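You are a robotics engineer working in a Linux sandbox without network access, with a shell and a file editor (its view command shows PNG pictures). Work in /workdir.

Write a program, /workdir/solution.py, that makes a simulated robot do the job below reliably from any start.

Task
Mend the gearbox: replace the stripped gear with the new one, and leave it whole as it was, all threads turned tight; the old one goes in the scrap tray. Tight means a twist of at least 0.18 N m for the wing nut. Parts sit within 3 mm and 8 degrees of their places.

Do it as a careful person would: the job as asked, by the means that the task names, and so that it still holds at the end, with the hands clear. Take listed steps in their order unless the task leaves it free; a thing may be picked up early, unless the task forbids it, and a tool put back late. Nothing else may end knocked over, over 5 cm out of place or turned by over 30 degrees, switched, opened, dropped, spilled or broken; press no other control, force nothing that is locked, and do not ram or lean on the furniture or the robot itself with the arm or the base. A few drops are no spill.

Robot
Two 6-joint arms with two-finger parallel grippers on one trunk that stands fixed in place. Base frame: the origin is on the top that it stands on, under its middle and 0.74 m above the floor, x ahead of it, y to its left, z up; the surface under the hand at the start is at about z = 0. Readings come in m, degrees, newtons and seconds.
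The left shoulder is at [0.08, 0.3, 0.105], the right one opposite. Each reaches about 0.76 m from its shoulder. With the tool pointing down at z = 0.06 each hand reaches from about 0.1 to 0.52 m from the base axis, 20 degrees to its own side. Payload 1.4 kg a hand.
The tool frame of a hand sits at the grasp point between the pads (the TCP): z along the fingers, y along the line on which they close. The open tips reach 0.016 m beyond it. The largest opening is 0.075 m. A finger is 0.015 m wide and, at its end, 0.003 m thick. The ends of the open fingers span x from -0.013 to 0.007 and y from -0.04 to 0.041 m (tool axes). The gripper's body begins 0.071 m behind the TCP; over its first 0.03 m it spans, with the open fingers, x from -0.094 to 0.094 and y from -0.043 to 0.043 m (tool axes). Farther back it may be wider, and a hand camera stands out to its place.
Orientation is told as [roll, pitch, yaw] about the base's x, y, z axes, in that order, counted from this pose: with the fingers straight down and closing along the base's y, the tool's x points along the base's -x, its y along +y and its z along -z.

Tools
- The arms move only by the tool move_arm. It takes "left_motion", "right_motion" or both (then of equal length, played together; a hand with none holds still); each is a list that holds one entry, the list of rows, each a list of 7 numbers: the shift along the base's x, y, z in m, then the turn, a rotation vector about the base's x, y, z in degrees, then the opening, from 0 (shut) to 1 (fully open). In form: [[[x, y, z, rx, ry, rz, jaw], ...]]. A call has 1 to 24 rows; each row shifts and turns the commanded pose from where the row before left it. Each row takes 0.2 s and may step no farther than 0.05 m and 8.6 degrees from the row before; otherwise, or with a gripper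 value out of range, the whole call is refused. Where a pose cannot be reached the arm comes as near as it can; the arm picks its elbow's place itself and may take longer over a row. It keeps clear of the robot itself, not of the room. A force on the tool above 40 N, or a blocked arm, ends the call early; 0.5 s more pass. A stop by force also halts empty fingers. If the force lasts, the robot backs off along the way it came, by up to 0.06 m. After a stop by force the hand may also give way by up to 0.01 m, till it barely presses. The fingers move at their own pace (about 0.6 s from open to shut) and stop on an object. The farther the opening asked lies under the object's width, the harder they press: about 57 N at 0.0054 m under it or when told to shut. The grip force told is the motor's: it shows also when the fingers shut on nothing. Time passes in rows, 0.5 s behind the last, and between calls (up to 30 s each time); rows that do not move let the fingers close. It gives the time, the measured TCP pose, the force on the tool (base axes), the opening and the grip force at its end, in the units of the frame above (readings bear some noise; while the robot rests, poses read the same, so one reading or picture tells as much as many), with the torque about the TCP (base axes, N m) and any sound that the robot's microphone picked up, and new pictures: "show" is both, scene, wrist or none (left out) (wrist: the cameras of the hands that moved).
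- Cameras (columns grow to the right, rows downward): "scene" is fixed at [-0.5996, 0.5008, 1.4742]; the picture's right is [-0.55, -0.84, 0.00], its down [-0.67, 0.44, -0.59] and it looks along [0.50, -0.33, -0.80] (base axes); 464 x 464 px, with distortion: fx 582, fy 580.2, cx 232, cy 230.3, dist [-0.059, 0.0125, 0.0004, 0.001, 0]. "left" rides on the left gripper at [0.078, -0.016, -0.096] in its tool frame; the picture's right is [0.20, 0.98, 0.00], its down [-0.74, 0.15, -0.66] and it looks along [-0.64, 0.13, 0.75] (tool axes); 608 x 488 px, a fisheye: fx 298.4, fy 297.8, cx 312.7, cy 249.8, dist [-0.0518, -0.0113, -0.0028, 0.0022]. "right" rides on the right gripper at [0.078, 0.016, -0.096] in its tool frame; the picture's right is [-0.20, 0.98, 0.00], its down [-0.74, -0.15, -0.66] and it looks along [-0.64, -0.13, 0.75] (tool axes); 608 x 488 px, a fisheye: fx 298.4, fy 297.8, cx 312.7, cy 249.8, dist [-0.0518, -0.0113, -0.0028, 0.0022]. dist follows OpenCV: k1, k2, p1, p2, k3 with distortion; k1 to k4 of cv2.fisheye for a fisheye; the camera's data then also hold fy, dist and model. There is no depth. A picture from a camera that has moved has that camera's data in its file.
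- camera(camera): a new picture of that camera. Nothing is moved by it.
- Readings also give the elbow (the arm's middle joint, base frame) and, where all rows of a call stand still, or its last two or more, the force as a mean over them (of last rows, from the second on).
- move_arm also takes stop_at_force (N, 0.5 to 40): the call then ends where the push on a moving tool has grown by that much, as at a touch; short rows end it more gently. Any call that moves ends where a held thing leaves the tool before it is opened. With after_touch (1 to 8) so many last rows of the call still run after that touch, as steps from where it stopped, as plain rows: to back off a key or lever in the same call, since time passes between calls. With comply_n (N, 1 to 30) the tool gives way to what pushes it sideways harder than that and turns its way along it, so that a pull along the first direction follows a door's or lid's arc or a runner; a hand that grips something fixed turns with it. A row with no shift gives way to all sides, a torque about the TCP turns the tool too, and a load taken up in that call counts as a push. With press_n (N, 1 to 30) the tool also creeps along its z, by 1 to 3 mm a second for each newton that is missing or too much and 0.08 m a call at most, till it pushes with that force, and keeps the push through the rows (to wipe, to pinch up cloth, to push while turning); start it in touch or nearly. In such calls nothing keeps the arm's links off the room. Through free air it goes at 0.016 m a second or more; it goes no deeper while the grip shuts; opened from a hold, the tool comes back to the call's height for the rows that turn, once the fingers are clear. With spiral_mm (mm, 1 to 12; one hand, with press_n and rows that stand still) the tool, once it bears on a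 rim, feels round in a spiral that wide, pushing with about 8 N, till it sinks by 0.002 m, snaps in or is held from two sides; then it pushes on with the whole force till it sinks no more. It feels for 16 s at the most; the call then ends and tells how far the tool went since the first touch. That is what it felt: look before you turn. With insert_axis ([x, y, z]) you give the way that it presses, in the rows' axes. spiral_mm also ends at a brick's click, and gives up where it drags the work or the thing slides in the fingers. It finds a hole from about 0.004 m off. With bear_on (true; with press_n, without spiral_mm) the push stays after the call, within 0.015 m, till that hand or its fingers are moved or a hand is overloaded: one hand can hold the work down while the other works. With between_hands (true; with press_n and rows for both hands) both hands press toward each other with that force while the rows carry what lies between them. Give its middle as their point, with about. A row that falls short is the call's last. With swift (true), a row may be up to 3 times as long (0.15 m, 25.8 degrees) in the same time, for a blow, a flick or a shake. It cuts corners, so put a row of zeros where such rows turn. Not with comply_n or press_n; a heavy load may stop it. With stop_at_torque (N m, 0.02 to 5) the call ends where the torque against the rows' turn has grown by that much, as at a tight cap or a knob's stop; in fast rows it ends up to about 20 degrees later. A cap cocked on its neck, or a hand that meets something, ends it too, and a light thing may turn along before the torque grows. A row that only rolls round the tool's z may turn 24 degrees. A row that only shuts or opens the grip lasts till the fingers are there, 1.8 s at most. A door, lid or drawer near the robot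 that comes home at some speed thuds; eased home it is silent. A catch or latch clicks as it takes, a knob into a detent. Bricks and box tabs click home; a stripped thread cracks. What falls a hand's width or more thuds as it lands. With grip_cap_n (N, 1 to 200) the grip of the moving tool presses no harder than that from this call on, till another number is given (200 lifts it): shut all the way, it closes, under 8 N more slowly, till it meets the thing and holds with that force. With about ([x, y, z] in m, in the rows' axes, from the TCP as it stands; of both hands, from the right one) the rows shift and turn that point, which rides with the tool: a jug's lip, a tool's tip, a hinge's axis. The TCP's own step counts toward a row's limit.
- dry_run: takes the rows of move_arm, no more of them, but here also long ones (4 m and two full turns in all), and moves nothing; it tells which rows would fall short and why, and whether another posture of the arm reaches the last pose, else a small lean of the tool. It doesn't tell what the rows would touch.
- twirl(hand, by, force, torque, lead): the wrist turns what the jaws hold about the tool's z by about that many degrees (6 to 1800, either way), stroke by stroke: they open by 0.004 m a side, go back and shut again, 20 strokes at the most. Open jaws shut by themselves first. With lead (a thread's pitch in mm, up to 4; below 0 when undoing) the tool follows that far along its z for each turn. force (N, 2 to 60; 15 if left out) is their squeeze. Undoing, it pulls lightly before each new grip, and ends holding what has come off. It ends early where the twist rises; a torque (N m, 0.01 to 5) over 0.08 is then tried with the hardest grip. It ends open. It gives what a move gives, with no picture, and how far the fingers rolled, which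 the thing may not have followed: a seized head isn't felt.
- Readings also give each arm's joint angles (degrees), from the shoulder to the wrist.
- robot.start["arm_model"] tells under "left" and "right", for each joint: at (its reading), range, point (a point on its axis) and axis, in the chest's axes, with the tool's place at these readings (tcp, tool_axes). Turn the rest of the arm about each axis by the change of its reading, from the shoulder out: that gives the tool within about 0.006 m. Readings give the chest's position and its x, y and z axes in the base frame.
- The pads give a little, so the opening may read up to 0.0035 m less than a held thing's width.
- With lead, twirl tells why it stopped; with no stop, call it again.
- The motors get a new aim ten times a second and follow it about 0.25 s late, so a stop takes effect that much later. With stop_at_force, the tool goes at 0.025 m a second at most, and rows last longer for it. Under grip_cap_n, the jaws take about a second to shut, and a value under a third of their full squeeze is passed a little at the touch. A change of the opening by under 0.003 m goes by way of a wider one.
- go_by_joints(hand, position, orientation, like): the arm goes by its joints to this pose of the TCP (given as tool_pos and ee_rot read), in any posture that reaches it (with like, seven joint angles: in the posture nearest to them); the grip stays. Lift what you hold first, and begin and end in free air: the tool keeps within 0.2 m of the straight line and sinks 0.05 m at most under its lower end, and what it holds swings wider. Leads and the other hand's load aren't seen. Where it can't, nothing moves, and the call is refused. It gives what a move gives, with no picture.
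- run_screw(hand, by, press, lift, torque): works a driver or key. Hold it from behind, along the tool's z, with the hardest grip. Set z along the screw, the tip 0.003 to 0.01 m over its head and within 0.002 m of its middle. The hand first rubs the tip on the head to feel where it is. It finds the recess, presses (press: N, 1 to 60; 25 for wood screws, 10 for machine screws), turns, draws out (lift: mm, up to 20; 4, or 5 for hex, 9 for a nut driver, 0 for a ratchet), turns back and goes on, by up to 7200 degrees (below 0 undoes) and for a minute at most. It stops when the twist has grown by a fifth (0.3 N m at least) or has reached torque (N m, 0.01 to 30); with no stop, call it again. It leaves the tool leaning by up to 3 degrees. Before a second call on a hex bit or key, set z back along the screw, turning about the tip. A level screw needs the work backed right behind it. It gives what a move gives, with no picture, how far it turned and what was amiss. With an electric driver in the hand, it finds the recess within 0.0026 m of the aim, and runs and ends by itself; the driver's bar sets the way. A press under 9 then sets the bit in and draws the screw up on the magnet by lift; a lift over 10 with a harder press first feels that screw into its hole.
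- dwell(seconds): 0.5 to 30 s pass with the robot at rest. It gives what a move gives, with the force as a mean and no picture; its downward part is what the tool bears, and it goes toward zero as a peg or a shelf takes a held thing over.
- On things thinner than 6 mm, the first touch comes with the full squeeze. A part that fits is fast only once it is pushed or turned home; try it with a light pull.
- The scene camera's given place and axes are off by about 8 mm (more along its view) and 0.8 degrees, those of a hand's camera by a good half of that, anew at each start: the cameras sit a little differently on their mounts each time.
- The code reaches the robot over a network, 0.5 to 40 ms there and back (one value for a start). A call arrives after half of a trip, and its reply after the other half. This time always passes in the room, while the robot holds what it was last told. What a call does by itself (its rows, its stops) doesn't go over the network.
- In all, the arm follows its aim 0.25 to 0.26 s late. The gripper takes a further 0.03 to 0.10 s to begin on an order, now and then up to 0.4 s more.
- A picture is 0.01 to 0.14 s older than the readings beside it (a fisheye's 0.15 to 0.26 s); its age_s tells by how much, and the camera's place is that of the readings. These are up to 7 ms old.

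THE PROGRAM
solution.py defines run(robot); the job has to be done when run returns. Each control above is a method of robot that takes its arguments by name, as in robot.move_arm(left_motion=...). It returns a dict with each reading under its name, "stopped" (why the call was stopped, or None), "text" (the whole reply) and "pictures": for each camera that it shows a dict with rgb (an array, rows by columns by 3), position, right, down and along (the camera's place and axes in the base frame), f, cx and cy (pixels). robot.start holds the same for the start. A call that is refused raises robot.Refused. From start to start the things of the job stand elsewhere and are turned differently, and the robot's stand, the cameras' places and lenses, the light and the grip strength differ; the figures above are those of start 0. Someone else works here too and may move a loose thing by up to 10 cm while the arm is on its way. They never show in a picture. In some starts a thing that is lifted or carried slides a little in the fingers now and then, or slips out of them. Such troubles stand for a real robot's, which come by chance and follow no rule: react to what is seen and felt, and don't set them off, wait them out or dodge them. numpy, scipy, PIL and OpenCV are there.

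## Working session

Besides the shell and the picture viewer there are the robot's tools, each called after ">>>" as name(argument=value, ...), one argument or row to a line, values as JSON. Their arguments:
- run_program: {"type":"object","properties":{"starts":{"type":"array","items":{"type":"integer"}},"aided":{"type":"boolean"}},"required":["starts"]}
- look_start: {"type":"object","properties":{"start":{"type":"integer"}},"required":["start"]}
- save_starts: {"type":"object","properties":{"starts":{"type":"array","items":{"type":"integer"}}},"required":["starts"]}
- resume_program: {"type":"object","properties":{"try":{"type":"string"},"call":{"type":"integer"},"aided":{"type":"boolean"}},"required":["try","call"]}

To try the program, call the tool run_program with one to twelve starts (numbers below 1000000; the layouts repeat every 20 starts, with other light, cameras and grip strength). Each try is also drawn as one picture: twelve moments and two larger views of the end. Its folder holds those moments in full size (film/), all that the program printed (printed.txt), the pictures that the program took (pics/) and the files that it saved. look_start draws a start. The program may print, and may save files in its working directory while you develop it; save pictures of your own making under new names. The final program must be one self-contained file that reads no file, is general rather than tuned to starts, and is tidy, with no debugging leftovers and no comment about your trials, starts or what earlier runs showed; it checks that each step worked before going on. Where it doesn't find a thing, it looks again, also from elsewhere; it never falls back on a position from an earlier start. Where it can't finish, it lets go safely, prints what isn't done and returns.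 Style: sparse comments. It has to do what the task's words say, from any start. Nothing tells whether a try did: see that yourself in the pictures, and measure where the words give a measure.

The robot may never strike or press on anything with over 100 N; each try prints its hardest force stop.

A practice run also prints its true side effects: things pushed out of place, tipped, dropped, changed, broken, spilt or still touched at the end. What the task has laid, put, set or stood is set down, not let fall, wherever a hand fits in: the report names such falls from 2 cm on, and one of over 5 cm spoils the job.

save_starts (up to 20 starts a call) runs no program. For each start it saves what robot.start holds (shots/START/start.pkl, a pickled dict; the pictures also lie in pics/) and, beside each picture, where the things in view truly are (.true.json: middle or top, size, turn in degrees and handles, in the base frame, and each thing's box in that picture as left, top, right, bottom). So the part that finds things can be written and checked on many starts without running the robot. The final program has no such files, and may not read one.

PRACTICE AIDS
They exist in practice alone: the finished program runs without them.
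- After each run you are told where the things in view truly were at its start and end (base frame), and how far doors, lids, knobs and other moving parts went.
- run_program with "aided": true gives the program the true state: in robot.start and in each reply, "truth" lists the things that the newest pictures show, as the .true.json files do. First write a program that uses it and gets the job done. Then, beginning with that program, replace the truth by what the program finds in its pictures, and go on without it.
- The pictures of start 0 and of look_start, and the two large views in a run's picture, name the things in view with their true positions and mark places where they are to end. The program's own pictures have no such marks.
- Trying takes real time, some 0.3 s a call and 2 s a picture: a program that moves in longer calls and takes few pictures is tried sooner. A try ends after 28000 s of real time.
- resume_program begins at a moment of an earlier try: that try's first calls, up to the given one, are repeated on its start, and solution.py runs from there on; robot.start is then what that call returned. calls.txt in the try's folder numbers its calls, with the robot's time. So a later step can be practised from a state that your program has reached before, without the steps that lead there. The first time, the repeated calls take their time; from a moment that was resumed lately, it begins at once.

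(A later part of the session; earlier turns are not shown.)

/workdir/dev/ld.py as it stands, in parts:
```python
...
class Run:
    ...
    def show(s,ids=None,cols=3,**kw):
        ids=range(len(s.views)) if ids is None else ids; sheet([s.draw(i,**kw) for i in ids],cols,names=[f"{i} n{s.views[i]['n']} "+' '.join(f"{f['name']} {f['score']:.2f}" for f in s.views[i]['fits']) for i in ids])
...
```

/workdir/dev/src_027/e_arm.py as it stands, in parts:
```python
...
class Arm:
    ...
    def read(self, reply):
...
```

```bash
cd /workdir; cat src/e_arm.py; cat dev/ld.py; cat dev/build.py; cat exp/full.py
```

```text
# ---------------------------------------------------------------- the arms

class Trouble(Exception):
    pass


class Lost(Trouble):
    """A part has slipped out of the fingers."""


class Misfit(Trouble):
    """A part does not go into its place as it is held."""


class Arm:
    """Moves a hand in the world frame, learning from its camera how far the readings are off.

    The filter's state: the base's pose, each joint's offset, gain and flex, the camera's mount,
    and a local error that fades as the arm moves on.
    """
    FLEX = np.array([-.36, -.07, -.06, -.13, -.15, -.41])
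    FRICTION = np.array([.3, .78, .98, .62, .55, .5]) * DEG
    STIFFNESS = np.array([80., 80, 80, 5, 5, 5])
    SCATTER = np.array([.15, .15, .15, .2, .2, .25]) * DEG
    SLOWNESS = np.array([0, 0, 0, .45, .45, .45])
    LOCAL = spread(.0005, .14)
    CALM = 3  # still rows after which the arm is at rest even in the camera's delayed picture

    def __init__(self, robot, side, gearbox):
        self.robot, self.side, self.chain = robot, side, Chain(robot.start, side)
        self.world = inv(gearbox)
        self.base = apply(self.world, self.chain.points[0] * [1, 1, 0])
        self.mount, self.outward = mount(side), 1 if side == 'left' else -1
        self.x = np.zeros(36)
        self.P = np.diag(np.r_[.02, .02, .005, np.array([.6, 1.2, 2.5, 1, 1, 1, 3.5, 1.5, 1.5]) * DEG,
                               [.006] * 3, [.012] * 3, np.abs(self.FLEX) * .4, [.0015] * 3, [.25 * DEG] * 3, [0] * 6] ** 2)
        self.P[30:, 30:] = self.LOCAL
        self.drag = np.c_[np.zeros(6), self.FRICTION]
        self.drag_cov = np.array([np.diag([.6 * DEG, .2 * f]) ** 2 for f in self.FRICTION])
        self.jaw, self.aim, self.load = 1., None, 0.
        self.held, self.hold = None, None
        self.read(robot.start)
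        self.q_start, self.q_seen = self.q, self.q
        self.senses = np.sign(self.chain.axes[:, 2])

    def read(self, reply):
        s = self.side
        self.reply, self.width = reply, reply[s + '_width']
        R = Rotation.from_euler('xyz', reply[s + '_ee_rot'], degrees=True).as_matrix() @ DOWN
        self.reading = frame(R, reply[s + '_tool_pos'])
        q = np.radians(reply[s + '_joint angles'])[Chain.JOINTS]
        fine = self.chain.solve(self.reading, q)
        self.q = q if fine is None else fine
        if self.aim is None:
            self.aim, self.q_aim = self.reading, self.q
        self.lag = np.clip(self.q_aim - self.q, -4 * DEG, 4 * DEG)

    @property
    def flex(self):
        return self.FLEX + self.x[18:24]

    def fade(self, q):
        return np.exp(-np.abs(q - self.q_seen).max() / (25 * DEG))

    def camera_at(self, q, lag, x):
        true_q = q + x[6:12] + x[12:18] * (q - self.q_start) + (self.FLEX + x[18:24]) * lag
        return exp(x[:6]) @ self.world @ self.chain.pose(true_q) @ exp(x[30:] * self.fade(q)) @ self.mount @ exp(x[24:30])

    def tool_at(self, q, lag):
        return self.camera_at(q, lag, self.x) @ inv(self.mount)

    @property
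    def tool(self):
        return self.tool_at(self.q, self.lag)

    @property
    def carried(self):
        return self.tool @ self.hold

    def joints_for(self, T, q, lag=0.):
        for _ in range(3):
            q = self.chain.solve(self.chain.pose(q) @ inv(self.tool_at(q, lag)) @ T, q)
            if q is None:
                return None
        return q

    def room(self, T):
        """How far the joints stay from their limits at this pose; below zero where it is out of reach."""
        bearing = self.bearing(T[:3, 3])
        q = self.joints_for(T, self.q_start + self.senses * [bearing - yaw_of(self.world), 0, 0, 0, 0, wrap(heading(T) - bearing)])
        return -1. if q is None else self.chain.room(q) - 2.5 * DEG

    def passes(self, poses):
        """Whether the arm gets through these poses without meeting a limit or the robot's body."""
        rows, last, q = [], self.aim, self.q
        for T in poses[::-(len(poses) // 20 + 1)][::-1]:
            q = self.joints_for(T, q)
            if q is None or self.chain.room(q) < DEG:
                return False
            S = self.chain.pose(q + self.lead(q))
            rows.append([*(S - last)[:3, 3].tolist(), *np.degrees(rotvec(S[:3, :3] @ last[:3, :3].T)).tolist(), 1.])
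            last = S
        return 'fall short' not in self.robot.dry_run(**{self.side + '_motion': [rows]})['text']

    def bearing(self, p):
        return np.arctan2(p[1] - self.base[1], p[0] - self.base[0])

    def polar(self, r, bearing, z):
        return self.base + [r * np.cos(bearing), r * np.sin(bearing), z]

    def facing(self, p, tilt=0., spin=0.):
        """The pose at p with the fingers tilted away from the arm's base."""
        return hand(p, self.bearing(p) + spin, tilt)

    def leaning(self, T):
        """The pose with the fingers leaned outward as far as it takes to be within reach."""
        a = self.bearing(T[:3, 3])
        for lean in np.arange(0, 46, 2) * DEG:
            S = frame(rot([lean * np.sin(a), -lean * np.cos(a), 0]) @ T[:3, :3], T[:3, 3])
            if self.room(S) > 0:
                return S
        raise Trouble(f'the {self.side} hand cannot reach {np.round(T[:3, 3], 3)}')

    # seeing

    def snap(self):
        view = View(self.robot.camera(camera=self.side)['pictures'][self.side])
        for body in Fingers(self.width).bodies():
            view.block(apply(inv(self.mount), body))
        view.T = self.camera_at(self.q, self.lag, self.x)
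        dev_view(self, view)  # dev
        return view

    def measure_mount(self, picture):
        nominal = mount(self.side)
        cov = adjoint(nominal) @ spread([.004, .004, .007], .5) @ adjoint(nominal).T
        fits = [Fit(View(picture), Fingers(self.width), inv(nominal), cov, sigmas=(8, 4, 2, 1.2, 1.2),
                    start=frame(p=[0, 0, dz]) @ inv(nominal)) for dz in (0, -.008, .008)]
        best = max(fits, key=lambda f: f.score)
        self.mount = inv(best.C)
        return best.score

    def forget(self):
        """Fades the local error by the way that the arm has come since it was last measured."""
        fade = self.fade(self.q)
        self.x[30:] *= fade
        self.P[30:] *= fade
        self.P[:, 30:] *= fade
        self.P[30:, 30:] += self.LOCAL * (1.02 - fade ** 2)
        self.q_seen = self.q

    def touch(self, level):
        """Corrects the arm's model by the height of the surface that the fingertips rest on."""
        tips = np.vstack([Fingers(self.width).points(side, Fingers.TIP, Fingers.HEEL) for side in (1, -1)])
        off = level - apply(self.tool, tips)[:, 2].min()
        dev_note('TOUCH', round(off * 1e3, 1), self.reply[self.side + '_force'])  # dev
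        if abs(off) < .009:
            self.forget()
            self.x[30:33] += self.tool[2, :3] * off

    def locate(self, view, shape, others=(), search=False):
        """Corrects the view's pose, and the arm's model, by the gearbox in the picture."""
        self.forget()
        C0 = inv(self.camera_at(self.q, self.lag, self.x))
        H = np.transpose([log(inv(C0) @ inv(self.camera_at(self.q, self.lag, self.x + d))) for d in np.eye(36) * 1e-4]) / 1e-4
        cov = H @ self.P @ H.T
        if search:
            turns = np.tile(np.eye(4), (31 * 31 * 5, 1, 1))
            turns[:, :3, :3] = Rotation.from_rotvec(grid(span(15, 1), span(15, 1), span(5, 2.5)), degrees=True).as_matrix()
            C, _ = match_gearbox(view, yellowness(view), turns @ C0)
            fits = [Fit(view, shape, C0, cov, others, (10, 7, 4, 2, 1.5, 1.2), frame(p=[0, 0, dz]) @ C) for dz in (0, -.012, .012)]
        else:
            fits = [Fit(view, shape, C0, cov, others, s) for s in ((3, 2, 1.2), (8, 5, 3, 2, 1.2))]
        fit = max(fits, key=lambda f: f.score)
        dev_fit('box', view, fit, inv(C0) @ fit.C)  # dev
        if fit.score < .4 or fit.count < 40:
            return False
        info = fit.info @ np.linalg.inv(np.eye(6) + spread(.0001, .04) @ fit.info)
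        seen = log(inv(C0) @ fit.C)
        gain = self.P @ H.T @ np.linalg.inv(cov)
        self.x += gain @ seen
        self.P -= gain @ (cov - np.linalg.inv(np.linalg.inv(cov) + info)) @ gain.T
        self.P = (self.P + self.P.T) / 2
        for _ in range(2):
            self.x += gain @ (seen - log(inv(C0) @ inv(self.camera_at(self.q, self.lag, self.x))))
        view.T = inv(fit.C)
        return True

    # moving

    def send(self, aims, hold=0, opening=None, **options):
        """Runs through these joint aims, one row each, after setting the fingers. False if stopped short."""
        rows, last = [], self.aim
        if opening is not None:
            self.jaw = float(np.clip(opening / .075, 0, 1))
            rows.append([0.] * 6 + [self.jaw])
        for q in aims:
            q = np.clip(q, *(self.chain.limits + [.2 * DEG, -.2 * DEG]).T)
            T = self.chain.pose(q)
            shift, turn = T[:3, 3] - last[:3, 3], np.degrees(rotvec(T[:3, :3] @ last[:3, :3].T))
            n = int(max(norm(shift) / .049, norm(turn) / 8.5) / (3 if options.get('swift') else 1)) + 1
            rows += [[*(shift / n).tolist(), *(turn / n).tolist(), self.jaw]] * n
            last, self.q_aim = T, q
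        self.aim = last
        rows += [[0.] * 6 + [self.jaw]] * hold
        for i in range(0, len(rows), 24):
            reply = self.robot.move_arm(**{self.side + '_motion': [rows[i:i + 24]]}, **options)
            short = bool(reply['stopped']) or any('out of reach' in key for key in reply)
            if short:
                self.aim = None
            self.read(reply)
            short and dev_note('SHORT', brief(reply, self.side))  # dev
            if self.held and self.width < self.held.width - .004:
                raise Lost(f'the {self.held.name} has slipped out of the fingers')
            if short:
                return False
        return True

    def lead(self, q, way=0., press=0.):
        """How far each joint's aim has to be from q to bear the load, press down and move that way."""
        lever = self.chain.walk(q + self.x[6:12])[1][2]
        return self.drag[:, 0] + way * self.drag[:, 1] + lever * (self.load - press) / self.STIFFNESS

    def learn(self, way, missing, distance, speed):
        """Updates each joint's bias and friction by what a free move has fallen short."""
        self.drag_cov[:, 0, 0] += (.05 * DEG) ** 2 + min(.01 * distance, .3 * DEG) ** 2
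        for j in np.flatnonzero(way):
            h, P = np.array([1, way[j]]), self.drag_cov[j]
            s = h @ P @ h + self.SCATTER[j] ** 2 + (.1 * speed[j]) ** 2
            gain = P @ h / s
            self.drag[j] += gain * np.clip(missing[j], -2.5 * s ** .5, 2.5 * s ** .5)
            P -= np.outer(gain, gain) * s

    def move(self, *poses, step=.03, hold=CALM, free=True, press=0., **options):
        """Moves straight from pose to pose. free: nothing touches, so what is missing at the end is friction."""
        last, path = self.tool, [self.q]
        for T in poses:
            d = log(inv(last) @ T)
            n = int(max(norm(d[:3]) / step, norm(d[3:]) / (step * 220 * DEG))) + 1
            for t in np.arange(1, n + 1) / n:
                path.append(self.joints_for(blend(last, T, t), path[-1]))
                if path[-1] is None or self.chain.room(path[-1]) < .3 * DEG:
                    raise Trouble(f'the {self.side} hand cannot reach {np.round(T[:3, 3], 3)}')
            last = T
        path = np.array(path)
        path[0] += self.flex * self.lag
        turns = np.array([path[min(i + 2, len(path) - 1)] - path[max(0, min(i, len(path) - 4))] for i in range(len(path) - 1)])
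        ways = np.sign(turns) * (np.abs(turns) > .1 * DEG)
        leads = np.array([self.lead(q, way, press) for q, way in zip(path[1:], ways)])
        goals = path[1:] - self.flex * leads
        ahead = np.vstack([(path[2:] - path[:-2]) / 2 * self.SLOWNESS, np.zeros(6)])
        done = self.send(goals + leads + ahead, hold, **options)
        dev_note('move', len(goals), np.degrees(goals[-1] - self.q).round(2), (self.error(poses[-1]) * [1e3, 1e3, 1e3, 57.3, 57.3, 57.3]).round(1), self.reply[self.side + '_force'], self.reply.get('heard', ''))  # dev
        if done and free:
            self.learn(ways[-1], goals[-1] - self.q, norm(path[-1, :4] - path[0, :4]), path[-1] - path[-2])
        return done

    def route(self, T, floor):
        """Poses that swing round the arm's base to T, keeping the TCP above floor(p) on the way."""
        start = self.tool
        ends = np.array([[norm((S[:3, 3] - self.base)[:2]), self.bearing(S[:3, 3]), S[2, 3]] for S in (start, T)])
        spins = [wrap(heading(S) - a) for S, a in zip((start, T), ends[:, 1])]
        untwisted = [S @ frame(S[:3, :3].T @ rot([0, 0, -a - s]) @ S[:3, :3]) for S, a, s in zip((start, T), ends[:, 1], spins)]
        count = int(max(norm((T - start)[:2, 3]) / .028, abs(spins[1] - spins[0]) / (15 * DEG))) + 2
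        poses = []
        for t in np.linspace(0, 1, count):
            r, a, z = ends[0] + t * (ends[1] - ends[0])
            p = self.polar(r, a, z)
            p[2] = max(z, floor(p))
            R = rot([0, 0, a + spins[0] + t * (spins[1] - spins[0])]) @ blend(*untwisted, t)[:3, :3]
            poses.append(self.leaning(frame(R, p)))
        rising = [self.leaning(blend(start, poses[0], t)) for t in (.33, .67)] if poses[0][2, 3] > start[2, 3] + .02 else []
        sinking = [self.leaning(blend(poses[-1], T, t)) for t in (.33, .67)] if poses[-1][2, 3] > T[2, 3] + .02 else []
        return [*rising, *poses, *sinking, T]

    def error(self, T):
        here = self.tool
        return np.r_[T[:3, 3] - here[:3, 3], rotvec(T[:3, :3] @ here[:3, :3].T)]

    def settle(self, T, within=.0007, tries=6, height=.8):
        """Closes in on a pose. Each joint that moves stops a little at random, so as few as possible do."""
        weight = np.array([1, 1, height, .025, .025, .04])
        for _ in range(tries):
            e = self.error(T) * weight
            dev_note('settle', (self.error(T) * [1e3, 1e3, 1e3, 57.3, 57.3, 57.3]).round(1))  # dev
            if norm(e) < within:
                return True
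            J = self.world_jacobian() * weight[:, None]
            e -= J @ (self.flex * (self.lead(self.q) - self.lag))
            options = []
            for use in grid(*[(0, 1)] * 6)[1:]:
                d = np.linalg.lstsq(J * use, e, rcond=1e-6)[0] * use
                options.append((norm(J @ d - e) ** 2 + norm(J * use * self.SCATTER) ** 2, d))
            d = min(options, key=lambda option: option[0])[1]
            way = np.sign(d)
            goal = self.q + d - self.flex * way * self.drag[:, 1]
            self.send([goal + self.lead(goal, way)], 2)
            self.learn(way, goal - self.q, 0, d)
        return norm(self.error(T) * weight) < 2 * within

    def world_jacobian(self):
        R = self.world[:3, :3]
        J = self.chain.walk(self.q + self.x[6:12])[1]
        return np.vstack([R @ J[:3], R @ J[3:]])

    def dip(self, T, above, below, within=.0006):
        """Goes down through T from above it to below it, by the shoulder alone for a true aim."""
        q = self.joints_for(T, self.q)
        if q is None:
            raise Trouble(f'the {self.side} hand cannot reach {np.round(T[:3, 3], 3)}')
        rise = np.eye(6)[1] / self.chain.walk(q)[1][2, 1]
        self.settle(self.tool_at(q + rise * above, 0.), within, height=.4)
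        start, way = self.q + self.flex * (self.lag - self.lead(self.q)), -np.sign(rise)
        depth = self.tool[2, 3] - T[2, 3] + below
        goals = [start - rise * d for d in np.linspace(0, depth, int(depth / .003) + 2)[1:]]
        done = self.send([q + self.lead(q, way) for q in goals], self.CALM)
        dev_note('dip', (self.error(T) * [1e3, 1e3, 1e3, 57.3, 57.3, 57.3]).round(1), self.reply[self.side + '_force'], self.reply.get('heard', ''))  # dev
        return done

    def rest(self, hold=0, **options):
        """Takes the strain off the joints."""
        return self.send([self.q + self.lead(self.q)], hold, **options)

    def grip(self, opening, **options):
        return self.send([], opening=opening, **options)


import sys,json,glob,pickle,os,time
for _f in sorted(glob.glob('/workdir/src/[a-e]_*.py')): exec(compile(open(_f).read(),_f,'exec'))
np.set_printoptions(precision=4,suppress=True,linewidth=200)
def loadpic(f):
    d=json.load(open(f[:-4]+'.json')); d['rgb']=cv2.imread(f)[:,:,::-1].copy(); return d
def shot(s): return pickle.load(open(f'/workdir/shots/{s}/start.pkl','rb'))
def truth(s):
    out={}
    for c in ['left','right','scene']:
        for t in json.load(open(f'/workdir/shots/{s}/pics/000_{c}.true.json'))['things']: out.setdefault(t['name'],t); out[t['name']].update(t)
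    return out
def draw(view,fits=(),sc=2,blind=False,flip=True,crop=None,shapes=(),gam=1):
    rgb=view.rgb if gam==1 else (255*(view.rgb/255.)**gam).astype(np.uint8)
    im=cv2.resize(rgb[:,:,::-1],None,fx=sc,fy=sc,interpolation=cv2.INTER_CUBIC)
    if blind:
        c,_=cv2.findContours(cv2.resize(view.blind,None,fx=sc,fy=sc,interpolation=cv2.INTER_NEAREST),cv2.RETR_LIST,cv2.CHAIN_APPROX_NONE); cv2.drawContours(im,c,-1,(255,255,0),1)
    for F in fits:
        if F is None or not F.count or not F.edges.count: continue
        e=F.edges
        for u,w in zip(view.pixels(apply(F.C,e.X)),F.merit):
            p=(u+.5)*sc-.5; cv2.circle(im,tuple((p*8).astype(int)),8,(0,255,0) if w>.3 else (0,0,255),-1,cv2.LINE_AA,3)
    for X in shapes:
        for u in view.project(X):
            p=(u+.5)*sc-.5; cv2.circle(im,tuple((p*8).astype(int)),6,(255,0,255),-1,cv2.LINE_AA,3)
    if crop is not None:
        (u,v),h=crop; im=cv2.getRectSubPix(im,(int(2*h*sc),int(2*h*sc)),(float((u+.5)*sc-.5),float((v+.5)*sc-.5)))
    return np.ascontiguousarray(im[::-1,::-1]) if flip and view.fisheye else im
def sheet(ims,cols,out='/tmp/m.png',names=None):
    h=max(i.shape[0] for i in ims); w=max(i.shape[1] for i in ims); rows=(len(ims)+cols-1)//cols
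    M=np.zeros((rows*h,cols*w,3),np.uint8)
    for k,i in enumerate(ims):
        i=i.copy()
        if names: cv2.putText(i,str(names[k]),(3,14),0,.5,(0,255,255),1)
        M[k//cols*h:k//cols*h+i.shape[0],k%cols*w:k%cols*w+i.shape[1]]=i
    cv2.imwrite(out,M)
def dev_note(*a): pass
def dev_view(*a): pass
def dev_fit(*a): pass
def lastrun(k=-1): return sorted(glob.glob('/workdir/runs/*'),key=os.path.getmtime)[k]
class Run:
    def __init__(s,run):
        s.dir=run if run.startswith('/') else '/workdir/runs/'+run.replace('runs/',''); d=pickle.load(open(s.dir+'/log.pkl','rb')); s.log=d['log']; s.views=d['views']
        fs={c:sorted(glob.glob(f'{s.dir}/pics/*_{c}.png'),key=lambda f:int(os.path.basename(f).split('_')[0])) for c in ['left','right','scene']}
        for c in fs:
            vs=[v for v in s.views if v['side']==c]
            for v,f in zip(vs[::-1],fs[c][::-1]): v['file']=f
    def view(s,i):
        d=s.views[i]; v=View(loadpic(d['file'])); v.T=d['T']; v.d=d
        if d['side']!='scene':
            for b in Fingers(d['width']).bodies(): v.block(apply(inv(d['mount']),b))
        return v
    def draw(s,i,sc=1,fits=True,at=None,h=120,gam=1,shapes=()):
        v=s.view(i); im=draw(v,(),sc,flip=False,gam=gam,shapes=shapes)
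        for f in v.d['fits'] if fits else []:
            for u,w in zip(f['uv'],f['merit']):
                p=(u+.5)*sc-.5; cv2.circle(im,tuple((p*8).astype(int)),7,((0,255,0) if f['name']=='box' else (255,255,0)) if w>.3 else (0,0,255),-1,cv2.LINE_AA,3)
        if at is not None:
            u=v.project(np.array(at,float)) if len(at)==3 else at; im=cv2.getRectSubPix(im,(int(2*h*sc),int(2*h*sc)),(float((u[0]+.5)*sc-.5),float((u[1]+.5)*sc-.5)))
        return np.ascontiguousarray(im[::-1,::-1]) if v.fisheye else im
    def show(s,ids=None,cols=3,**kw):
        ids=range(len(s.views)) if ids is None else ids; sheet([s.draw(i,**kw) for i in ids],cols,names=[f"{i} n{s.views[i]['n']} "+' '.join(f"{f['name']} {f['score']:.2f}" for f in s.views[i]['fits']) for i in ids])
def mark(f):
    if 'Job' not in globals(): exec(compile(open('/workdir/src/f_job.py').read(),'f_job','exec'),globals())
    class U(pickle.Unpickler):
        def persistent_load(s,k): return None if k=='robot' else globals()[k]
    return U(open(glob.glob('/workdir/runs/'+f)[0],'rb')).load()
# build.py main.py [markfile]  -> dev solution ;  build.py final
import sys,glob,base64,zlib,re
src=''.join(open(f).read() for f in sorted(glob.glob('/workdir/src/[a-z]_*.py')))
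if sys.argv[1]=='final':
    src=''.join(l for l in src.splitlines(True) if not l.rstrip().endswith('# dev')).rstrip()+'\n'
    out=sys.argv[2] if len(sys.argv)>2 else '/workdir/solution.py'
    open(out,'w').write(src); sys.exit()
src+=open('/workdir/dev/hooks.py').read()
if len(sys.argv)>2:
    n=int(sys.argv[2][:-4].split('_')[-1]); print('call',n)
    src+=f'_N0={n}\n_STATE={base64.b64encode(zlib.compress(open(sys.argv[2],"rb").read()))!r}\n'
src+=open(sys.argv[1]).read()+'''
def run(robot):
    robot = Log(robot)
    try: main(robot)
    except Exception: dev_note(_tb.format_exc()); print(_tb.format_exc()[-600:])
    finally: dev_save()
'''
compile(src,'s','exec'); open('/workdir/solution.py','w').write(src)
def main(robot):
    if '_STATE' in globals(): J=dev_load(robot)
    else:
        J=Job(robot); J.stage=0; J.begin(); dev_mark('s0',J)
    try:
        for A in J.arms.values():
            if A.held and A.width < A.held.width-.004: J.recover(A)
        for k,(name,part,leave) in list(enumerate(J.steps()))[J.stage:globals().get('UNTIL',99)]:
            dev_note('STEP',k,name,_D.get('time'))
            J.handle(part,leave); J.stage=k+1; dev_mark(f's{k+1}',J)
        dev_note('DONE'); print('DONE')
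    except Trouble as e:
        dev_note('FAIL',e,_tb.format_exc()); print('FAIL',e)
        dev_mark('fail',J)
        for A in J.arms.values(): A.snap()
    J.stand_down()
```

```bash
cd /workdir; sed -n 262,322p src/f_job.py; cat src/d_find.py; cat dev/lg.sh; cat dev/hooks.py
```

```text
        if T is None:
            return False
        self.go(arm, arm.leaning(raised(T, .025)))
        self.look(arm)
        arm.move(raised(self.upright(arm, p, heading(T)), -.005), step=.005, free=False)
        if arm.carried[2, 3] > p[2] + .012:
            return False
        self.let_go(arm, .05)
        self.loose.append(part)
        self.seek(self.look(arm), part, p, .015)
        return True

    def park(self, arm):
        if not any(self.set_down(arm, spot) for spot in self.free_spots(arm, arm.held)):
            raise Trouble(f'there is no room for the {arm.held.name}')

    def scrap(self, arm):
        moved = False
        for _ in range(4):
            self.go(arm, arm.leaning(self.upright(arm, [*self.tray, .08], arm.bearing(self.tray))))
            view = self.look(arm)
            for solid in arm.held.solids:
                rims = np.vstack([circle(solid.r0, z, step=.02)[0] for z in (solid.z0, solid.z1)])
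                view.block(apply(inv(arm.mount) @ arm.hold, rims))
            seen = self.spot_tray(view, self.tray, .12)
            if seen is None:
                continue
            there = norm(seen - self.tray) < .025
            if moved or not there:
                self.tray, moved = seen, True
            if there and self.set_down(arm, np.r_[self.tray, .004]):
                return
        raise Trouble('the stripped gear does not go into the tray')

    def best_grasp(self, arm, part, yaw, tilt):
        options = []
        for turn in np.arange(0, 2 * np.pi - 1e-6, part.period or 15 * DEG):
            T = part.pose @ part.grasp(yaw + turn, tilt)
            options.append((.004 * abs(wrap(heading(T) - arm.bearing(T[:3, 3]))) if part.period else .04 * abs(wrap(turn)), T))
        return self.choose(arm, part, options)

    def reach_down(self, arm, part, T):
        """Brings the open fingers round a loose part; before a low grasp they feel where the table is."""
        if not arm.move(raised(T, .003), step=.01):
            return False
        if part.tip < .004:
            arm.move(raised(T, -.008), step=.004, free=False, press=2)
            arm.rest(arm.CALM)
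            arm.touch(on_bench(place(*part.pose[:2, 3]))[2, 3])
        return True

    def pick_up(self, arm, part, T):
        """Takes a loose part at about the grasp T; False if it is not where it was or the fingers miss it."""
        grasp, was = inv(part.pose) @ T, part.pose
        self.go(arm, arm.leaning(raised(T, .04)), opening=part.opening)
        if not self.seek(self.look(arm), part, was[:2, 3], .012) or abs(wrap(yaw_of(part.pose) - yaw_of(was))) > 15 * DEG:
            return False
        if not (self.reach_down(arm, part, part.pose @ grasp) and self.seek(self.look(arm), part, part.pose[:2, 3], .006)
                and self.close_on(arm, part, part.pose @ grasp)):
            arm.move(arm.leaning(raised(arm.tool, .05)), step=.012)
            return False
# ---------------------------------------------------------------- finding things

def yellowness(view):
    """How much more yellow than the table each pixel is; blue is below zero."""
    s = cv2.GaussianBlur(view.smooth, (0, 0), 1) + 8
    tint = np.log(s[..., :2].min(2) / s[..., 2])
    uv = view.project(grid(np.arange(-.2, .2, .01), np.arange(-.5, .5, .01), [0]))
    tint -= np.percentile(view.sample(tint, uv[view.shows(uv)]), 30)
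    return np.where(view.blind, 0, np.clip(tint, -.45, .45)).astype(np.float32)


def match_gearbox(view, tint, poses):
    """Picks, of poses in the camera's frame, the one that best shows the yellowish plate and the blue cap."""
    (x0, x1), (y0, y1) = PLATE
    P = grid(np.arange(x0 - .0325, x1 + .04, .022), np.arange(y0 - .0325, y1 + .04, .022), [PLATE_TOP])
    inside = (P[:, 0] > x0) & (P[:, 0] < x1) & (P[:, 1] > y0) & (P[:, 1] < y1)
    covered = np.hypot(P[:, 0], P[:, 1]) < .07
    covered |= inside & (P[:, 0] > .03) & (P[:, 1] < .06)
    weight = np.where(inside, 1 / (inside & ~covered).sum(), -1 / (~inside).sum())[~covered]
    P = np.vstack([P[~covered], corners((-.005, .005), (-.005, .005), (.102, .116))])
    weight = np.r_[weight, np.full(8, -.04)]
    scores = np.concatenate([view.sample(tint, view.pixels(P @ C[:, :3, :3].transpose(0, 2, 1) + C[:, None, :3, 3])) @ weight
                             for C in np.array_split(poses, len(poses) // 1000 + 1)])
    return poses[scores.argmax()], scores.max()


def places(*axes):
    x, y, yaw = grid(*axes).T
    T = np.tile(np.eye(4), (len(x), 1, 1))
    T[:, 0, 0] = T[:, 1, 1] = np.cos(yaw)
    T[:, 1, 0], T[:, 0, 1], T[:, 0, 3], T[:, 1, 3] = np.sin(yaw), -np.sin(yaw), x, y
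    return T


def find_gearbox(view, shape):
    """The gearbox's pose in the base frame, from the scene camera."""
    to_camera = inv(view.T)
    view.T = place(-.3) @ view.T
    tint = yellowness(view)
    C, _ = match_gearbox(view, tint, to_camera @ places(np.arange(.12, .55, .02), span(.3, .02), span(np.pi, 12 * DEG)))
    C, score = match_gearbox(view, tint, C @ places(span(.02, .005), span(.02, .005), span(10 * DEG, 2 * DEG)))
    fit = Fit(view, shape, C, spread([.01, .01, .001], [.05, .05, 3]), sigmas=(3, 2, 1.2))
    view.T = inv(fit.C)
    G = inv(to_camera) @ fit.C
    return place(G[0, 3], G[1, 3], 0, yaw_of(G)) if score > .15 else None


def edge_field(view, blur):
    """Each pixel's edge strength, as a complex number whose angle is twice that of the edge."""
    tones = cv2.GaussianBlur(view.tones, (0, 0), .8)
    g = (cv2.Sobel(tones, -1, 1, 0) + 1j * cv2.Sobel(tones, -1, 0, 1)) / (8 * (tones[..., :1] + 25))
    field = (g ** 2).sum(2) / ((np.abs(g) ** 2).sum(2) + .025 ** 2) * (view.blind == 0)
    return cv2.GaussianBlur(np.dstack([field.real, field.imag]).astype(np.float32), (0, 0), blur)


def match_edges(view, shape, poses, step, count):
    """Rates world poses, about step apart, by how well the picture has edges where the shape's would be."""
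    middle = poses[len(poses) // 2, :3, 3]
    field = edge_field(view, max(.5, .4 * step * view.f[0] / norm(middle - view.T[:3, 3])))
    turns, which = np.unique(poses[:, :3, :3].round(4), axis=0, return_inverse=True)
    scores, to_camera = np.zeros(len(poses)), inv(view.T)
    for i, R in enumerate(turns):
        eye = R.T @ (view.T[:3, 3] - middle)
        X, D = (np.vstack(column) for column in list(zip(*shape.curves(eye)))[:2])
        seen = np.flatnonzero(~Placed(shape, np.eye(4)).hides(eye, X, -.0003))
        seen = seen[np.linspace(0, len(seen) - 1, count).astype(int)]
        these = which.ravel() == i
        P = apply(to_camera, X[seen] @ R.T + poses[these, None, :3, 3]).astype(np.float32)
        uv = view.pixels(P)
        along = (view.pixels(P + D[seen] @ (to_camera[:3, :3] @ R).T * .001) - uv) @ [1, 1j]
        expected = -(along / np.abs(along)) ** 2
        scores[these] = ((view.sample(field, uv) @ [1, -1j]) * (expected - expected.mean(1, keepdims=True))).real.mean(1)
    return scores


def on_bench(poses):
    """Sets these poses down on the table or the plate."""
    (x0, x1), (y0, y1) = PLATE
    x, y = poses[..., 0, 3], poses[..., 1, 3]
    poses[..., 2, 3] += PLATE_TOP * ((x > x0) & (x < x1) & (y > y0) & (y < y1))
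    return poses


def find_part(view, part, near, reach, others=(), taken=()):
    """The best fit of an upright part that stands within reach of a point, but at none of the points taken."""
    step, winged = max(.002, part.radius / 14), isinstance(part, Nut)
    poses = on_bench(places(near[0] + span(reach, step), near[1] + span(reach, step), np.arange(0, 180 if winged else 1, 15) * DEG))
    scores, fits = match_edges(view, part, poses, step, 90), []
    for x, y in taken:
        scores[np.hypot(poses[:, 0, 3] - x, poses[:, 1, 3] - y) < .015] = -1
    for _ in range(2 if reach < .03 else 10):
        x, y = poses[scores.argmax(), :2, 3]
        scores[np.hypot(poses[:, 0, 3] - x, poses[:, 1, 3] - y) < .007] = -1
        close = on_bench(places(x + span(step, step / 2), y + span(step, step / 2), np.arange(0, part.period + 1e-6, 5 * DEG)))
        rating, yaws = match_edges(view, part, close, step / 2, 250), np.arctan2(close[:, 1, 0], close[:, 0, 0])
        for _ in range(3 if winged else 1):
            best = rating.argmax()
            rating[np.abs(wrap(yaws - yaws[best], np.pi)) < 20 * DEG] = -1
            cov = spread([.004, .004, .003], [.7, .7, 6 if part.period else .01])
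            fits.append(Fit(view, part, inv(view.T) @ close[best], cov, others, (3, 2, 1.2, 1.2)))
    return max(fits, key=lambda fit: fit.score * min(1, fit.count / 60))


def find_on_shaft(view, part, others=()):
    """The best fit of a part that is anywhere on its shaft or stud."""
    top, yaws = STUD_TOP if isinstance(part, Nut) else SHAFT_TOP, np.arange(0, part.period + 1e-6, 5 * DEG)
    poses = np.array([place(*part.seat[:2, 3], z, yaw) for z, yaw in grid(np.arange(part.seat[2, 3], top, .001), yaws)])
    C = inv(view.T) @ poses[match_edges(view, part, poses, .001, 250).argmax()]
    return Fit(view, part, C, spread([.0007, .0007, .003], [1, 1, 4 if part.period else .01]), others, (3, 2, 1.2, 1.2))


def find_turn(view, nut):
    """How a wing nut is turned on its stud."""
    poses = place(*nut.pose[:3, 3]) @ places(span(.002, .001), span(.002, .001), np.arange(0, np.pi, 5 * DEG))
    return yaw_of(poses[match_edges(view, nut, poses, .001, 250).argmax()])


def find_tray(view, near, reach):
    """Where the picture shows a red square of the tray's size, and how clearly."""
    s = view.smooth + 8
    red = np.where(view.blind, 0, np.where(s[..., 0] > 1.7 * s[..., 1:].max(2), 1, -1)).astype(np.float32)
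    P = grid(span(.105, .015), span(.105, .015), [.015])
    inside = np.abs(P[:, :2]).max(1) < .08
    weight = np.where(inside, .7 / inside.sum(), -.3 / (~inside).sum())
    for reach, step in ((reach, .02), (.02, .004)):
        poses = places(near[0] + span(reach, step), near[1] + span(reach, step), np.arange(0, 90, 15) * DEG)
        scores = view.sample(red, view.project(P @ poses[:, :3, :3].transpose(0, 2, 1) + poses[:, None, :3, 3])) @ weight
        best = poses[scores.argmax()]
        near = best[:2, 3]
    cov = spread([.008, .008, .002], [.5, .5, 8])
    fit = max((Fit(view, Tray(), inv(view.T) @ T, cov, (), (8, 4, 2, 1.2)) for T in best @ places(*[span(.01, .01)] * 2, (0, np.pi / 2))),
              key=lambda fit: fit.score * fit.count)
    dev_fit('tray', view, fit, view.T @ fit.C)  # dev
    return (view.T @ fit.C)[:2, 3] if fit.score > .3 else near, scores.max()


def clutter(view, spot, radius):
    """The strongest edge on a round patch of the table, or None where too little of the patch shows."""
    P = grid(span(radius, .003), span(radius, .003), [0])
    uv = view.project(P[np.hypot(P[:, 0], P[:, 1]) <= radius] + spot)
    if view.shows(uv).mean() < .7:
        return None
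    if view.busy is None:
        view.busy = np.linalg.norm(edge_field(view, 1.5), axis=2) * (cv2.dilate(view.blind, np.ones((11, 11))) == 0)
    return np.percentile(view.sample(view.busy, uv), 99)


#!/bin/bash
# lg.sh run [from to] : condensed log
f=/workdir/runs/$1/dev.txt
if [ -z "$2" ]; then grep -v " view \| move \| settle \| fit box\| fit held\|^ \|MARK\|^[0-9]* dip\|UNDO\| RUN \|TIGHT" $f | sed 's/| left_joint.*stops so/| stops so/;s/| right_joint.*stops so/| stops so/' | cut -c1-${W:-170}
else awk -v a=$2 -v b=$3 '$1>=a && $1<=b && $2!="view"' $f | cut -c1-${W:-170}; fi
import pickle as _pk, time as _tm, base64 as _b64, zlib as _zl, traceback as _tb
np.set_printoptions(precision=4, suppress=True, linewidth=220)
_D = dict(log=[], views=[], fits=[], n=0, f=open('dev.txt', 'w'), t0=_tm.time())
class Log:
    def __init__(s, robot):
        s._r = robot; s.start = robot.start; s.Refused = robot.Refused
        _D['log'].append(('start', {}, s._strip(robot.start)))
    def _strip(s, r):
        r = dict(r); r['pictures'] = {c: {k: v for k, v in p.items() if k != 'rgb'} for c, p in r.get('pictures', {}).items()}
        return r
    def __getattr__(s, name):
        if name.startswith('__'): raise AttributeError(name)
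        def f(**kw):
            r = getattr(s._r, name)(**kw); _D['log'].append((name, kw, s._strip(r))); _D['n'] += 1
            if r.get('truth'): _D['truth'] = r['truth']
            if 'time_s' in r: _D['time'] = r['time_s']
            return r
        return f
def dev_note(*a):
    print(_D['n'], *a, file=_D['f'], flush=True)
def dev_view(arm, view):
    view.id = len(_D['views'])
    _D['views'].append(dict(n=_D['n'], side=arm.side if arm else 'scene', T=view.T.copy(), mount=arm and arm.mount, width=arm and arm.width, q=arm and arm.q, lag=arm and arm.lag, truth=_D.get('truth'), fits=[], view=view))
    dev_note('view', view.id, arm.side if arm else 'scene')
def dev_fit(name, view, fit, d=None):
    dev_note('fit', name, round(fit.score, 2), fit.count, '' if d is None else np.r_[(apply(d, [0, 0, .09]) - [0, 0, .09]) * 1000, np.degrees(log(d)[3:])].round(2))
    if hasattr(view, 'id') and fit.count and fit.edges.count:
        _D['views'][view.id]['fits'].append(dict(name=name, C=fit.C, score=fit.score, uv=view.pixels(apply(fit.C, fit.edges.X)).astype(np.float32), merit=fit.merit.astype(np.float32)))
    dev_flush(2)
def dev_flush(keep=0):
    for v in _D['views'][:len(_D['views']) - keep]:
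        if 'view' in v: v['T'] = v.pop('view').T
def dev_save():
    dev_flush()
    _pk.dump(dict(log=_D['log'], views=_D['views']), open('log.pkl', 'wb'))
    dev_note('real', round(_tm.time() - _D['t0']), 'sim', _D.get('time'))
class _P(_pk.Pickler):
    def persistent_id(s, o):
        if isinstance(o, Log): return 'robot'
        if isinstance(o, type) and o.__name__ in globals() and globals()[o.__name__] is o and o.__module__ == Log.__module__: return o.__name__
def dev_mark(name, state):
    _P(open(f'mark_{name}_{_D["n"]}.pkl', 'wb')).dump(state); dev_note('MARK', name)
def dev_load(robot):
    import io
    class U(_pk.Unpickler):
        def persistent_load(s, k): return robot if k == 'robot' else globals()[k]
    _D['n'] = _N0
    return U(io.BytesIO(_zl.decompress(_b64.b64decode(_STATE)))).load()
def tr(name): 
    return [(t['centre'],t['yaw'],t['tilt']) for t in _D.get('truth',[]) if t['name']==name]
def brief(r, side):
    other = 'right' if side == 'left' else 'left'
    return ' | '.join(l for l in r['text'].splitlines() if not l.startswith((other + '_', 'chest', side + '_elbow')))
```

```bash
cd /workdir; cat src/c_shapes.py; python dev/build.py final /tmp/final.py; wc /tmp/final.py
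```

```text
# ---------------------------------------------------------------- shapes

class Fingers:
    """The fingers in the tool's frame; a point is (x, distance outward from the pad, z)."""
    TIP, HEEL = (.0068, .0002, .016), (-.0061, -.0003, .0145)
    FRONT = [(.0068, .0028, .016), (.007, .0076, -.0115), (.007, .0208, -.0431)]
    ROOT = (-.0527, .0024, -.0378)
    solids = []

    def __init__(self, width):
        self.width = width

    def points(self, side, *points):
        return np.array([[x, side * (self.width / 2 + t), z] for x, t, z in points])

    def curves(self, eye):
        out = []
        for s in (1, -1):
            line = [self.TIP, *self.FRONT]
            if s * eye[1] < self.width / 2 - .004:
                line = [self.ROOT, self.HEEL, *line]
            P = self.points(s, *line)
            out += [segment(*(a, b)[::s], .001, (1, 0, 0)) for a, b in zip(P, P[1:])]
        return out

    def bodies(self):
        out = [corners((-.075, -.004), (-.056, .056), (-.1, -.06))]
        for s in (1, -1):
            tip, kink, knuckle = self.FRONT
            waist = [kink, (.007, 0, -.0115), (-.029, 0, -.0115), (-.029, .005, -.0115)]
            out.append(self.points(s, self.TIP, self.HEEL, tip, *waist))
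            out.append(self.points(s, *waist, knuckle, self.ROOT, (.007, .004, -.043), (-.053, .02, -.04),
                                   (.005, .027, -.055), (-.015, .003, -.07), (-.015, .022, -.065)))
        return out


def mount(side):
    s, z = (1, -.0953) if side == 'left' else (-1, -.0962)
    axes = [[.2034 * s, .9791, -.0006 * s], [-.739, .1533 * s, -.656], [-.6425, .1335 * s, .7546]]
    return frame(Rotation.from_matrix(np.transpose(axes)).as_matrix(), [.0783, -.0164 * s, z])


PAD = np.array([-.001, 0, .009])
LYING = np.array([[0, 1, 0], [0, 0, 1], [1, 0, 0.]])
PLATE = (-.0848, .1147), (-.2, .1152)
PLATE_TOP = .0106
STUDS = [(0, .073), (0, -.073)]


SHAFT_TOP, STUD_TOP = .1212, .07
DARKER, REDDER, BLUER = np.array([-1, 0, 0]), np.array([0, 0, 1.3]), np.array([0, -1.3, 0])


class Shaft:
    solids = [Drum(.0084, .03, SHAFT_TOP - .002), *[Drum(.003, .055, STUD_TOP, place(*at)) for at in STUDS]]


class Gearbox:
    """The housing on its plate, with the parts that sit on it."""

    def __init__(self, parts=()):
        self.parts = [Placed(part, part.pose) for part in parts]
        self.covered = any(isinstance(part, Cover) for part in parts)
        self.housing = Drum(.0602, PLATE_TOP, .05)
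        self.motor = Drum(.0351, -.185, -.088, frame(LYING, (.0705, 0, .0466)))
        self.solids = [self.housing, *Shaft.solids, self.motor, Drum(.039, -.088, -.075, self.motor.T),
                       Drum(.015, -.075, .06, frame(LYING, (.068, 0, .04))), Drum(.061, .05, .056),
                       Block(corners((-.012, .012), (-.085, .085), (PLATE_TOP, .055))), *self.parts]

    def curves(self, eye):
        out = [*slab(PLATE, .0066, PLATE_TOP, eye, -BLUER),
               circle(.0602, PLATE_TOP, step=.0019), *self.housing.sides(eye, .0015), *self.motor.sides(eye, .002),
               *moved([circle(.0351, -.185, step=.0022)], self.motor.T),
               *outline(corners((.06, .0808), (-.1681, -.1071), [.0832])[[0, 2, 3, 1]], .0014),
               *Shaft.solids[0].sides(eye), circle(.0063, SHAFT_TOP, step=.0005)]
        if not self.covered:
            out += [circle(r, .056, step=.0014) for r in (.061, .054)]
            out += [circle(.0115, .056, at, .0007) for at in STUDS]
        return out + [curve for part in self.parts if part.shape.landmark for curve in part.curves(eye)]


class Tray:
    solids = []

    def curves(self, eye):
        return slab(((-.075, .075), (-.08, .08)), 0, .03, eye, REDDER)


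class Part:
    """A loose part: its frame lies at the middle of its underside, and it looks the same after a turn of period.

    It is held with the fingertips at height tip, where the fingers read width.
    """
    period, landmark, weight = 0., True, 0.

    def __init__(self, name, seat):
        self.name, self.seat, self.pose = name, seat, seat

    def grasp(self, yaw, tilt):
        """The tool's pose in the part's frame."""
        height = self.tip + .007 * np.cos(tilt) + .0078 * np.sin(tilt)
        return hand([0, 0, height], yaw, tilt) @ frame(p=-PAD)


class Cap(Part):
    height, radius, tip, width, opening = .032, .0135, .006, .0254, .05
    solids = [Drum(.0135, 0, .032)]

    def curves(self, eye):
        return [circle(.0135, .032, step=.0007), circle(.0135, .0013, step=.0007, sense=BLUER),
                *self.solids[0].sides(eye, .0008, BLUER)]


class Nut(Part):
    height, radius, tip, width, opening = .02, .019, .002, .0141, .036
    period, landmark = np.pi, False
    WING = [(.007, .0115), (.011, .02), (.0172, .02), (.0188, .0147), (.0139, .0052), (.008, .003)]
    solids = [Drum(.0079, 0, .0107), Block([[x, y, z] for y, z in WING for x in (-.0018, .0018)]),
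              Block([[x, -y, z] for y, z in WING for x in (-.0018, .0018)])]

    def curves(self, eye):
        out = [circle(.0032, .0107, step=.0003, sense=DARKER), circle(.0081, .0107, step=.0005),
               circle(.0077, 0, step=.0005), *self.solids[0].sides(eye, .0005)]
        for x, s in grid((-.0018, .0018), (-1, 1)):
            P = [[x, s * y, z] for y, z in self.WING]
            out += [segment(a, b, .0005) for a, b in zip(P, P[1:])]
        return out


class Cover(Part):
    height, radius, tip, width, opening = .0312, .085, .013, .0505, .072
    period, weight = np.pi, 1.5
    solids = [Drum(.0254, .008, .0312), Drum(.0604, 0, .008), *[Drum(.012, 0, .0077, place(*at)) for at in STUDS]]

    def curves(self, eye):
        out = [circle(.0254, .0312), circle(.00925, .0312, step=.0006), circle(.0254, .0082), *self.solids[0].sides(eye)]
        for turn, at in zip((0, 180), STUDS):
            out += [circle(.0604, .008, step=.0013, arc=(turn - 78, turn + 78)),
                    circle(.0121, .008, at, .0007, arc=(turn - 25, turn + 205)), circle(.0036, .008, at, .0005)]
        return out


class Bearing(Part):
    height, radius, tip, width, opening = .012, .02, .002, .0383, .06
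    solids = [Drum(.02, 0, .012)]

    def curves(self, eye):
        return [circle(.0174, .0124, step=.0006, sense=REDDER), circle(.0115, .0124, step=.0006, sense=-REDDER),
                circle(.02, .0013), *self.solids[0].sides(eye, .0006)]


class Gear(Part):
    height, radius, tip, width, opening = .036, .05, .02, .0376, .056
    period, weight = np.pi / 3, 5.
    solids = [Drum(.019, .014, .0355), Drum(.048, 0, .014)]

    def curves(self, eye):
        bore = [[.013 * np.cos(a), .013 * np.sin(a), .036] for a in np.arange(6) * self.period]
        return [circle(.0341, .016, step=.001, sense=DARKER), circle(.0495, .016, step=.00155), circle(.019, .0357),
                circle(.019, .014), *self.solids[0].sides(eye, .0008), *outline(bore, .0005, DARKER)]


 1621  9518 74782 /tmp/final.py
```

```bash
cd /workdir; sed -n 322,345p src/f_job.py; W=200 dev/lg.sh 028_start115 286 335
```

```text
            return False
        self.look(arm)
        arm.load = part.weight
        arm.move(arm.leaning(raised(arm.tool, .035)), step=.01, free=False)
        return True

    def fetch(self, arm, part):
        """Picks a loose part up, held the way it has to be for the gearbox; if need be it is first moved to a better place."""
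        yaw, tilt = self.stance(arm, part)
        for _ in range(6):
            if not self.search(arm, part):
                raise Trouble(f'the {part.name} is not to be seen')
            for other in (tilt, 0, 15 * DEG, 30 * DEG):
                T = self.best_grasp(arm, part, yaw, other)
                if T is not None:
                    break
            else:
                raise Trouble(f'the {part.name} is out of reach')
            if self.pick_up(arm, part, T):
                if other == tilt:
                    return
                self.park(arm)
        raise Trouble(f'the fingers do not get hold of the {part.name}')

286 TOUCH -4.0 [1.6, 1.8, 2.4]
287 fit box 0.0 0 [ 0.  0. -0.  0.  0.  0.]
287 fit bearing 0.79 197 [-294.42  462.87   -1.92    0.16    0.06   -0.  ]
287 settle [-0.3  2.4  0.1  0.   0.   0.1]
288 settle [-1.3  2.1  0.3  0.  -0.1  0.3]
289 settle [-0.9  2.2  0.1  0.  -0.1  0.2]
292 fit held 0.88 156 [ 0.16  0.35 -0.08 -0.41 -0.19  0.  ]
292 fit box 0.0 0 [ 0.  0. -0.  0.  0.  0.]
293 move 4 [-0.12  0.39 -0.49  0.5  -0.04 -0.01] [-0.6  0.1  0.4 -0.5 -0.   0.2] [-0.5, -1.5, -3.2] 
294 SHORT time_s: 476.7 | left_tool_pos: [0.2556, 0.5135, 0.0794] | left_ee_rot: [0.2, -4.3, 52.2] | left_force: [1.8, 3.8, 0.4] | left_moment: [-0.21, -0.08, 0.08] | left_width: 0.0 | left_grasp_forc
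294 LOST bearing [-0.1063  0.4175  0.0819] 0.0651, -0.299, 0.369]
294 MARK lost
296 move 4 [ 1.05  1.57 -2.62  1.73 -0.4  -0.37] [ 9.1 -2.8  3.2 -0.9  0.2 -1.9] [-2.6, -3.6, -2.6] 
297 fit box 0.0 0 [0. 0. 0. 0. 0. 0.]
297 fit bearing 0.06 199 [-86.78 406.9   -0.24   0.01   0.01   0.  ]
297 fit bearing 0.51 199 [-224.75  467.76   -1.28   -0.14   -0.43    0.  ]
299 move 12 [ 1.3   0.43 -0.44  0.51  0.11  0.73] [ 8.2 -3.2 -0.1 -0.6  0.3 -1. ] [2.4, 3.5, 0.6] 
300 fit box 0.35 61 [ 2.55  1.88 -4.96  0.51  0.28  0.36]
300 fit bearing 0.43 200 [-223.73  466.04    3.89    0.06   -0.53    0.  ]
301 move 4 [ 0.54 -0.48 -0.01  0.38 -0.09  0.58] [ 3.5 -2.6  2.4  0.  -0.1 -0.1] [-1.0, 1.1, 2.2] 
302 move 3 [ 0.32  0.36  0.93 -1.32 -0.49 -0.02] [ 3.5 -1.6 -5.9 -0.1 -0.5 -0.5] [-0.9, 2.1, 10.7] 
303 TOUCH -3.5 [1.0, -0.1, 1.9]
304 fit box 0.09 34 [-0.22 -0.16 -1.83  0.18  0.13 -0.04]
304 fit bearing 0.38 199 [-223.51  465.76    2.58   -0.07   -0.47   -0.  ]
304 settle [ 3.7 -2.1  4.5 -0.1 -0.6 -0.5]
305 settle [-0.  -3.8 -0.7 -1.1  1.1  0.1]
306 settle [ 0.1 -1.2 -1.1 -0.6  1.   0.3]
309 fit held 0.7 157 [-0.65 13.29 -1.26 -9.23 -0.55 -0.  ]
309 fit box 0.16 43 [-0.53 -0.33 -3.17  0.33  0.22 -0.09]
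310 move 4 [ 0.   -0.23 -0.75 -0.03  0.01  0.  ] [ 1.6  4.3  4.3  1.  -0.4  0. ] [0.8, -0.9, -3.0] 
311 move 21 [-2.33  1.89 -2.85  0.58 -0.47 -2.43] [19.2 12.4  0.  -0.4 -0.   0.4] [-4.3, 4.0, -3.8] 
312 fit held 0.79 158 [ 1.96  1.79 -0.71 -1.56  1.1   0.  ]
312 fit box 0.79 658 [-0.31 -1.06  0.52 -0.08 -0.04 -0.01]
313 move 4 [-1.03  1.88 -3.46  0.76  0.01 -1.48] [13.9  2.8  2.3 -0.3 -0.6 -0.3] [-3.6, 2.2, -1.8] 
314 fit held 0.8 158 [ 2.2   0.88 -0.06 -0.6   1.37  0.  ]
314 fit box 0.79 613 [ 0.35  0.04  0.3  -0.01 -0.06  0.05]
314 settle [13.8  3.   0.8  3.7  5.7 -0.3]
315 settle [-12.6  14.6   3.2   4.4   6.4  -0.1]
316 settle [-22.4  19.   10.5   3.9   7.4   0. ]
317 settle [-26.2  18.4   9.3   3.4   8.4  -0.2]
318 settle [-26.1  18.8   9.3   3.4   8.4  -0.2]
319 settle [-25.6  19.9   9.3   3.5   8.4  -0. ]
321 dip [-21.7  20.7  14.7   2.5   7.7   0.6] [0.6, 0.7, 1.7] 
322 fit held 0.78 144 [ 2.22  0.33  0.03 -0.18  1.43  0.  ]
322 fit box 0.75 707 [-0.34 -0.7  -0.15  0.02 -0.07 -0.01]
322 ENTER bearing [ 24.5 -20.9 107.   -5.3  -6.2  44.2]
323 move 10 [-0.89  1.45 -1.18  6.57  0.13 -0.56] [-15.7  21.7   0.7   4.3   6.1   0.7] [3.9, -4.3, 11.9] 
324 fit held 0.92 108 [ 2.69 -9.41 -0.58  6.1   1.68 -0.  ]
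324 fit box 0.69 588 [-0.58 -0.31  0.37  0.14  0.04 -0.07]
324 SEAT bearing [ 18.3 -22.7  68.2  -0.6  -1.3  44.2] [3.9, -4.3, 11.9] []
327 move 6 [-0.27  0.16 -2.63  0.31  0.2  -0.11] [ 7.9 -1.7 10.1 -1.  -1.9  0.3] [-0.5, 1.7, -3.5] 
328 fit box 0.63 803 [ 0.51 -0.46  0.11 -0.08 -0.15 -0.  ]
328 fit shaft bearing 0.21 160 [ 0.35 -0.1  -0.96 -0.01  0.01  0.  ]
328 MARK s8
328 STEP 8 fit the cover 521.6
329 move 19 [ 1.14 -1.04  0.5  -0.75 -0.61  0.43] [ 8.3 -5.4  2.4  0.7 -1.4 -1. ] [2.8, 2.4, 0.3] 
330 fit box 0.0 0 [0. 0. 0. 0. 0. 0.]
330 fit cover 0.71 432 [-134.58  414.32    1.34   -0.03    0.55   56.42]
332 move 4 [ 0.78 -0.44  0.28 -0.54 -0.06  1.37] [ 5.9 -2.9  0.8  0.5 -0.7  0.5] [2.0, 3.8, 2.1] 
333 fit box 0.0 0 [0. 0. 0. 0. 0. 0.]
333 fit cover 0.63 426 [-134.24  415.47    1.08    0.01    0.45   56.32]
334 move 4 [-0.13 -0.81  0.3  -0.09 -0.11  0.3 ] [-0.3 -0.1  2.6  0.4 -0.5  0.5] [-0.2, 0.7, 3.0] 
335 fit box 0.0 0 [0. 0. 0. 0. 0. 0.]
335 fit cover 0.59 410 [-134.07  415.09    1.25    0.06    0.39   56.25]
335 settle [-0.1 -0.4 -0.2  0.4 -0.5  0.4]
```

```bash
cd /workdir; python - <<'E'
exec(open('dev/ld.py').read())
R=Run('028_start115')
ids=[i for i,v in enumerate(R.views) if 286<=v['n']<=330]
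print([(i,R.views[i]['n']) for i in ids])
R.show(ids[:12],cols=4,sc=.8,fits=False)
E
```

```text
[(60, 287), (61, 292), (62, 297), (63, 300), (64, 304), (65, 309), (66, 312), (67, 314), (68, 322), (69, 324), (70, 328), (71, 330)]
```

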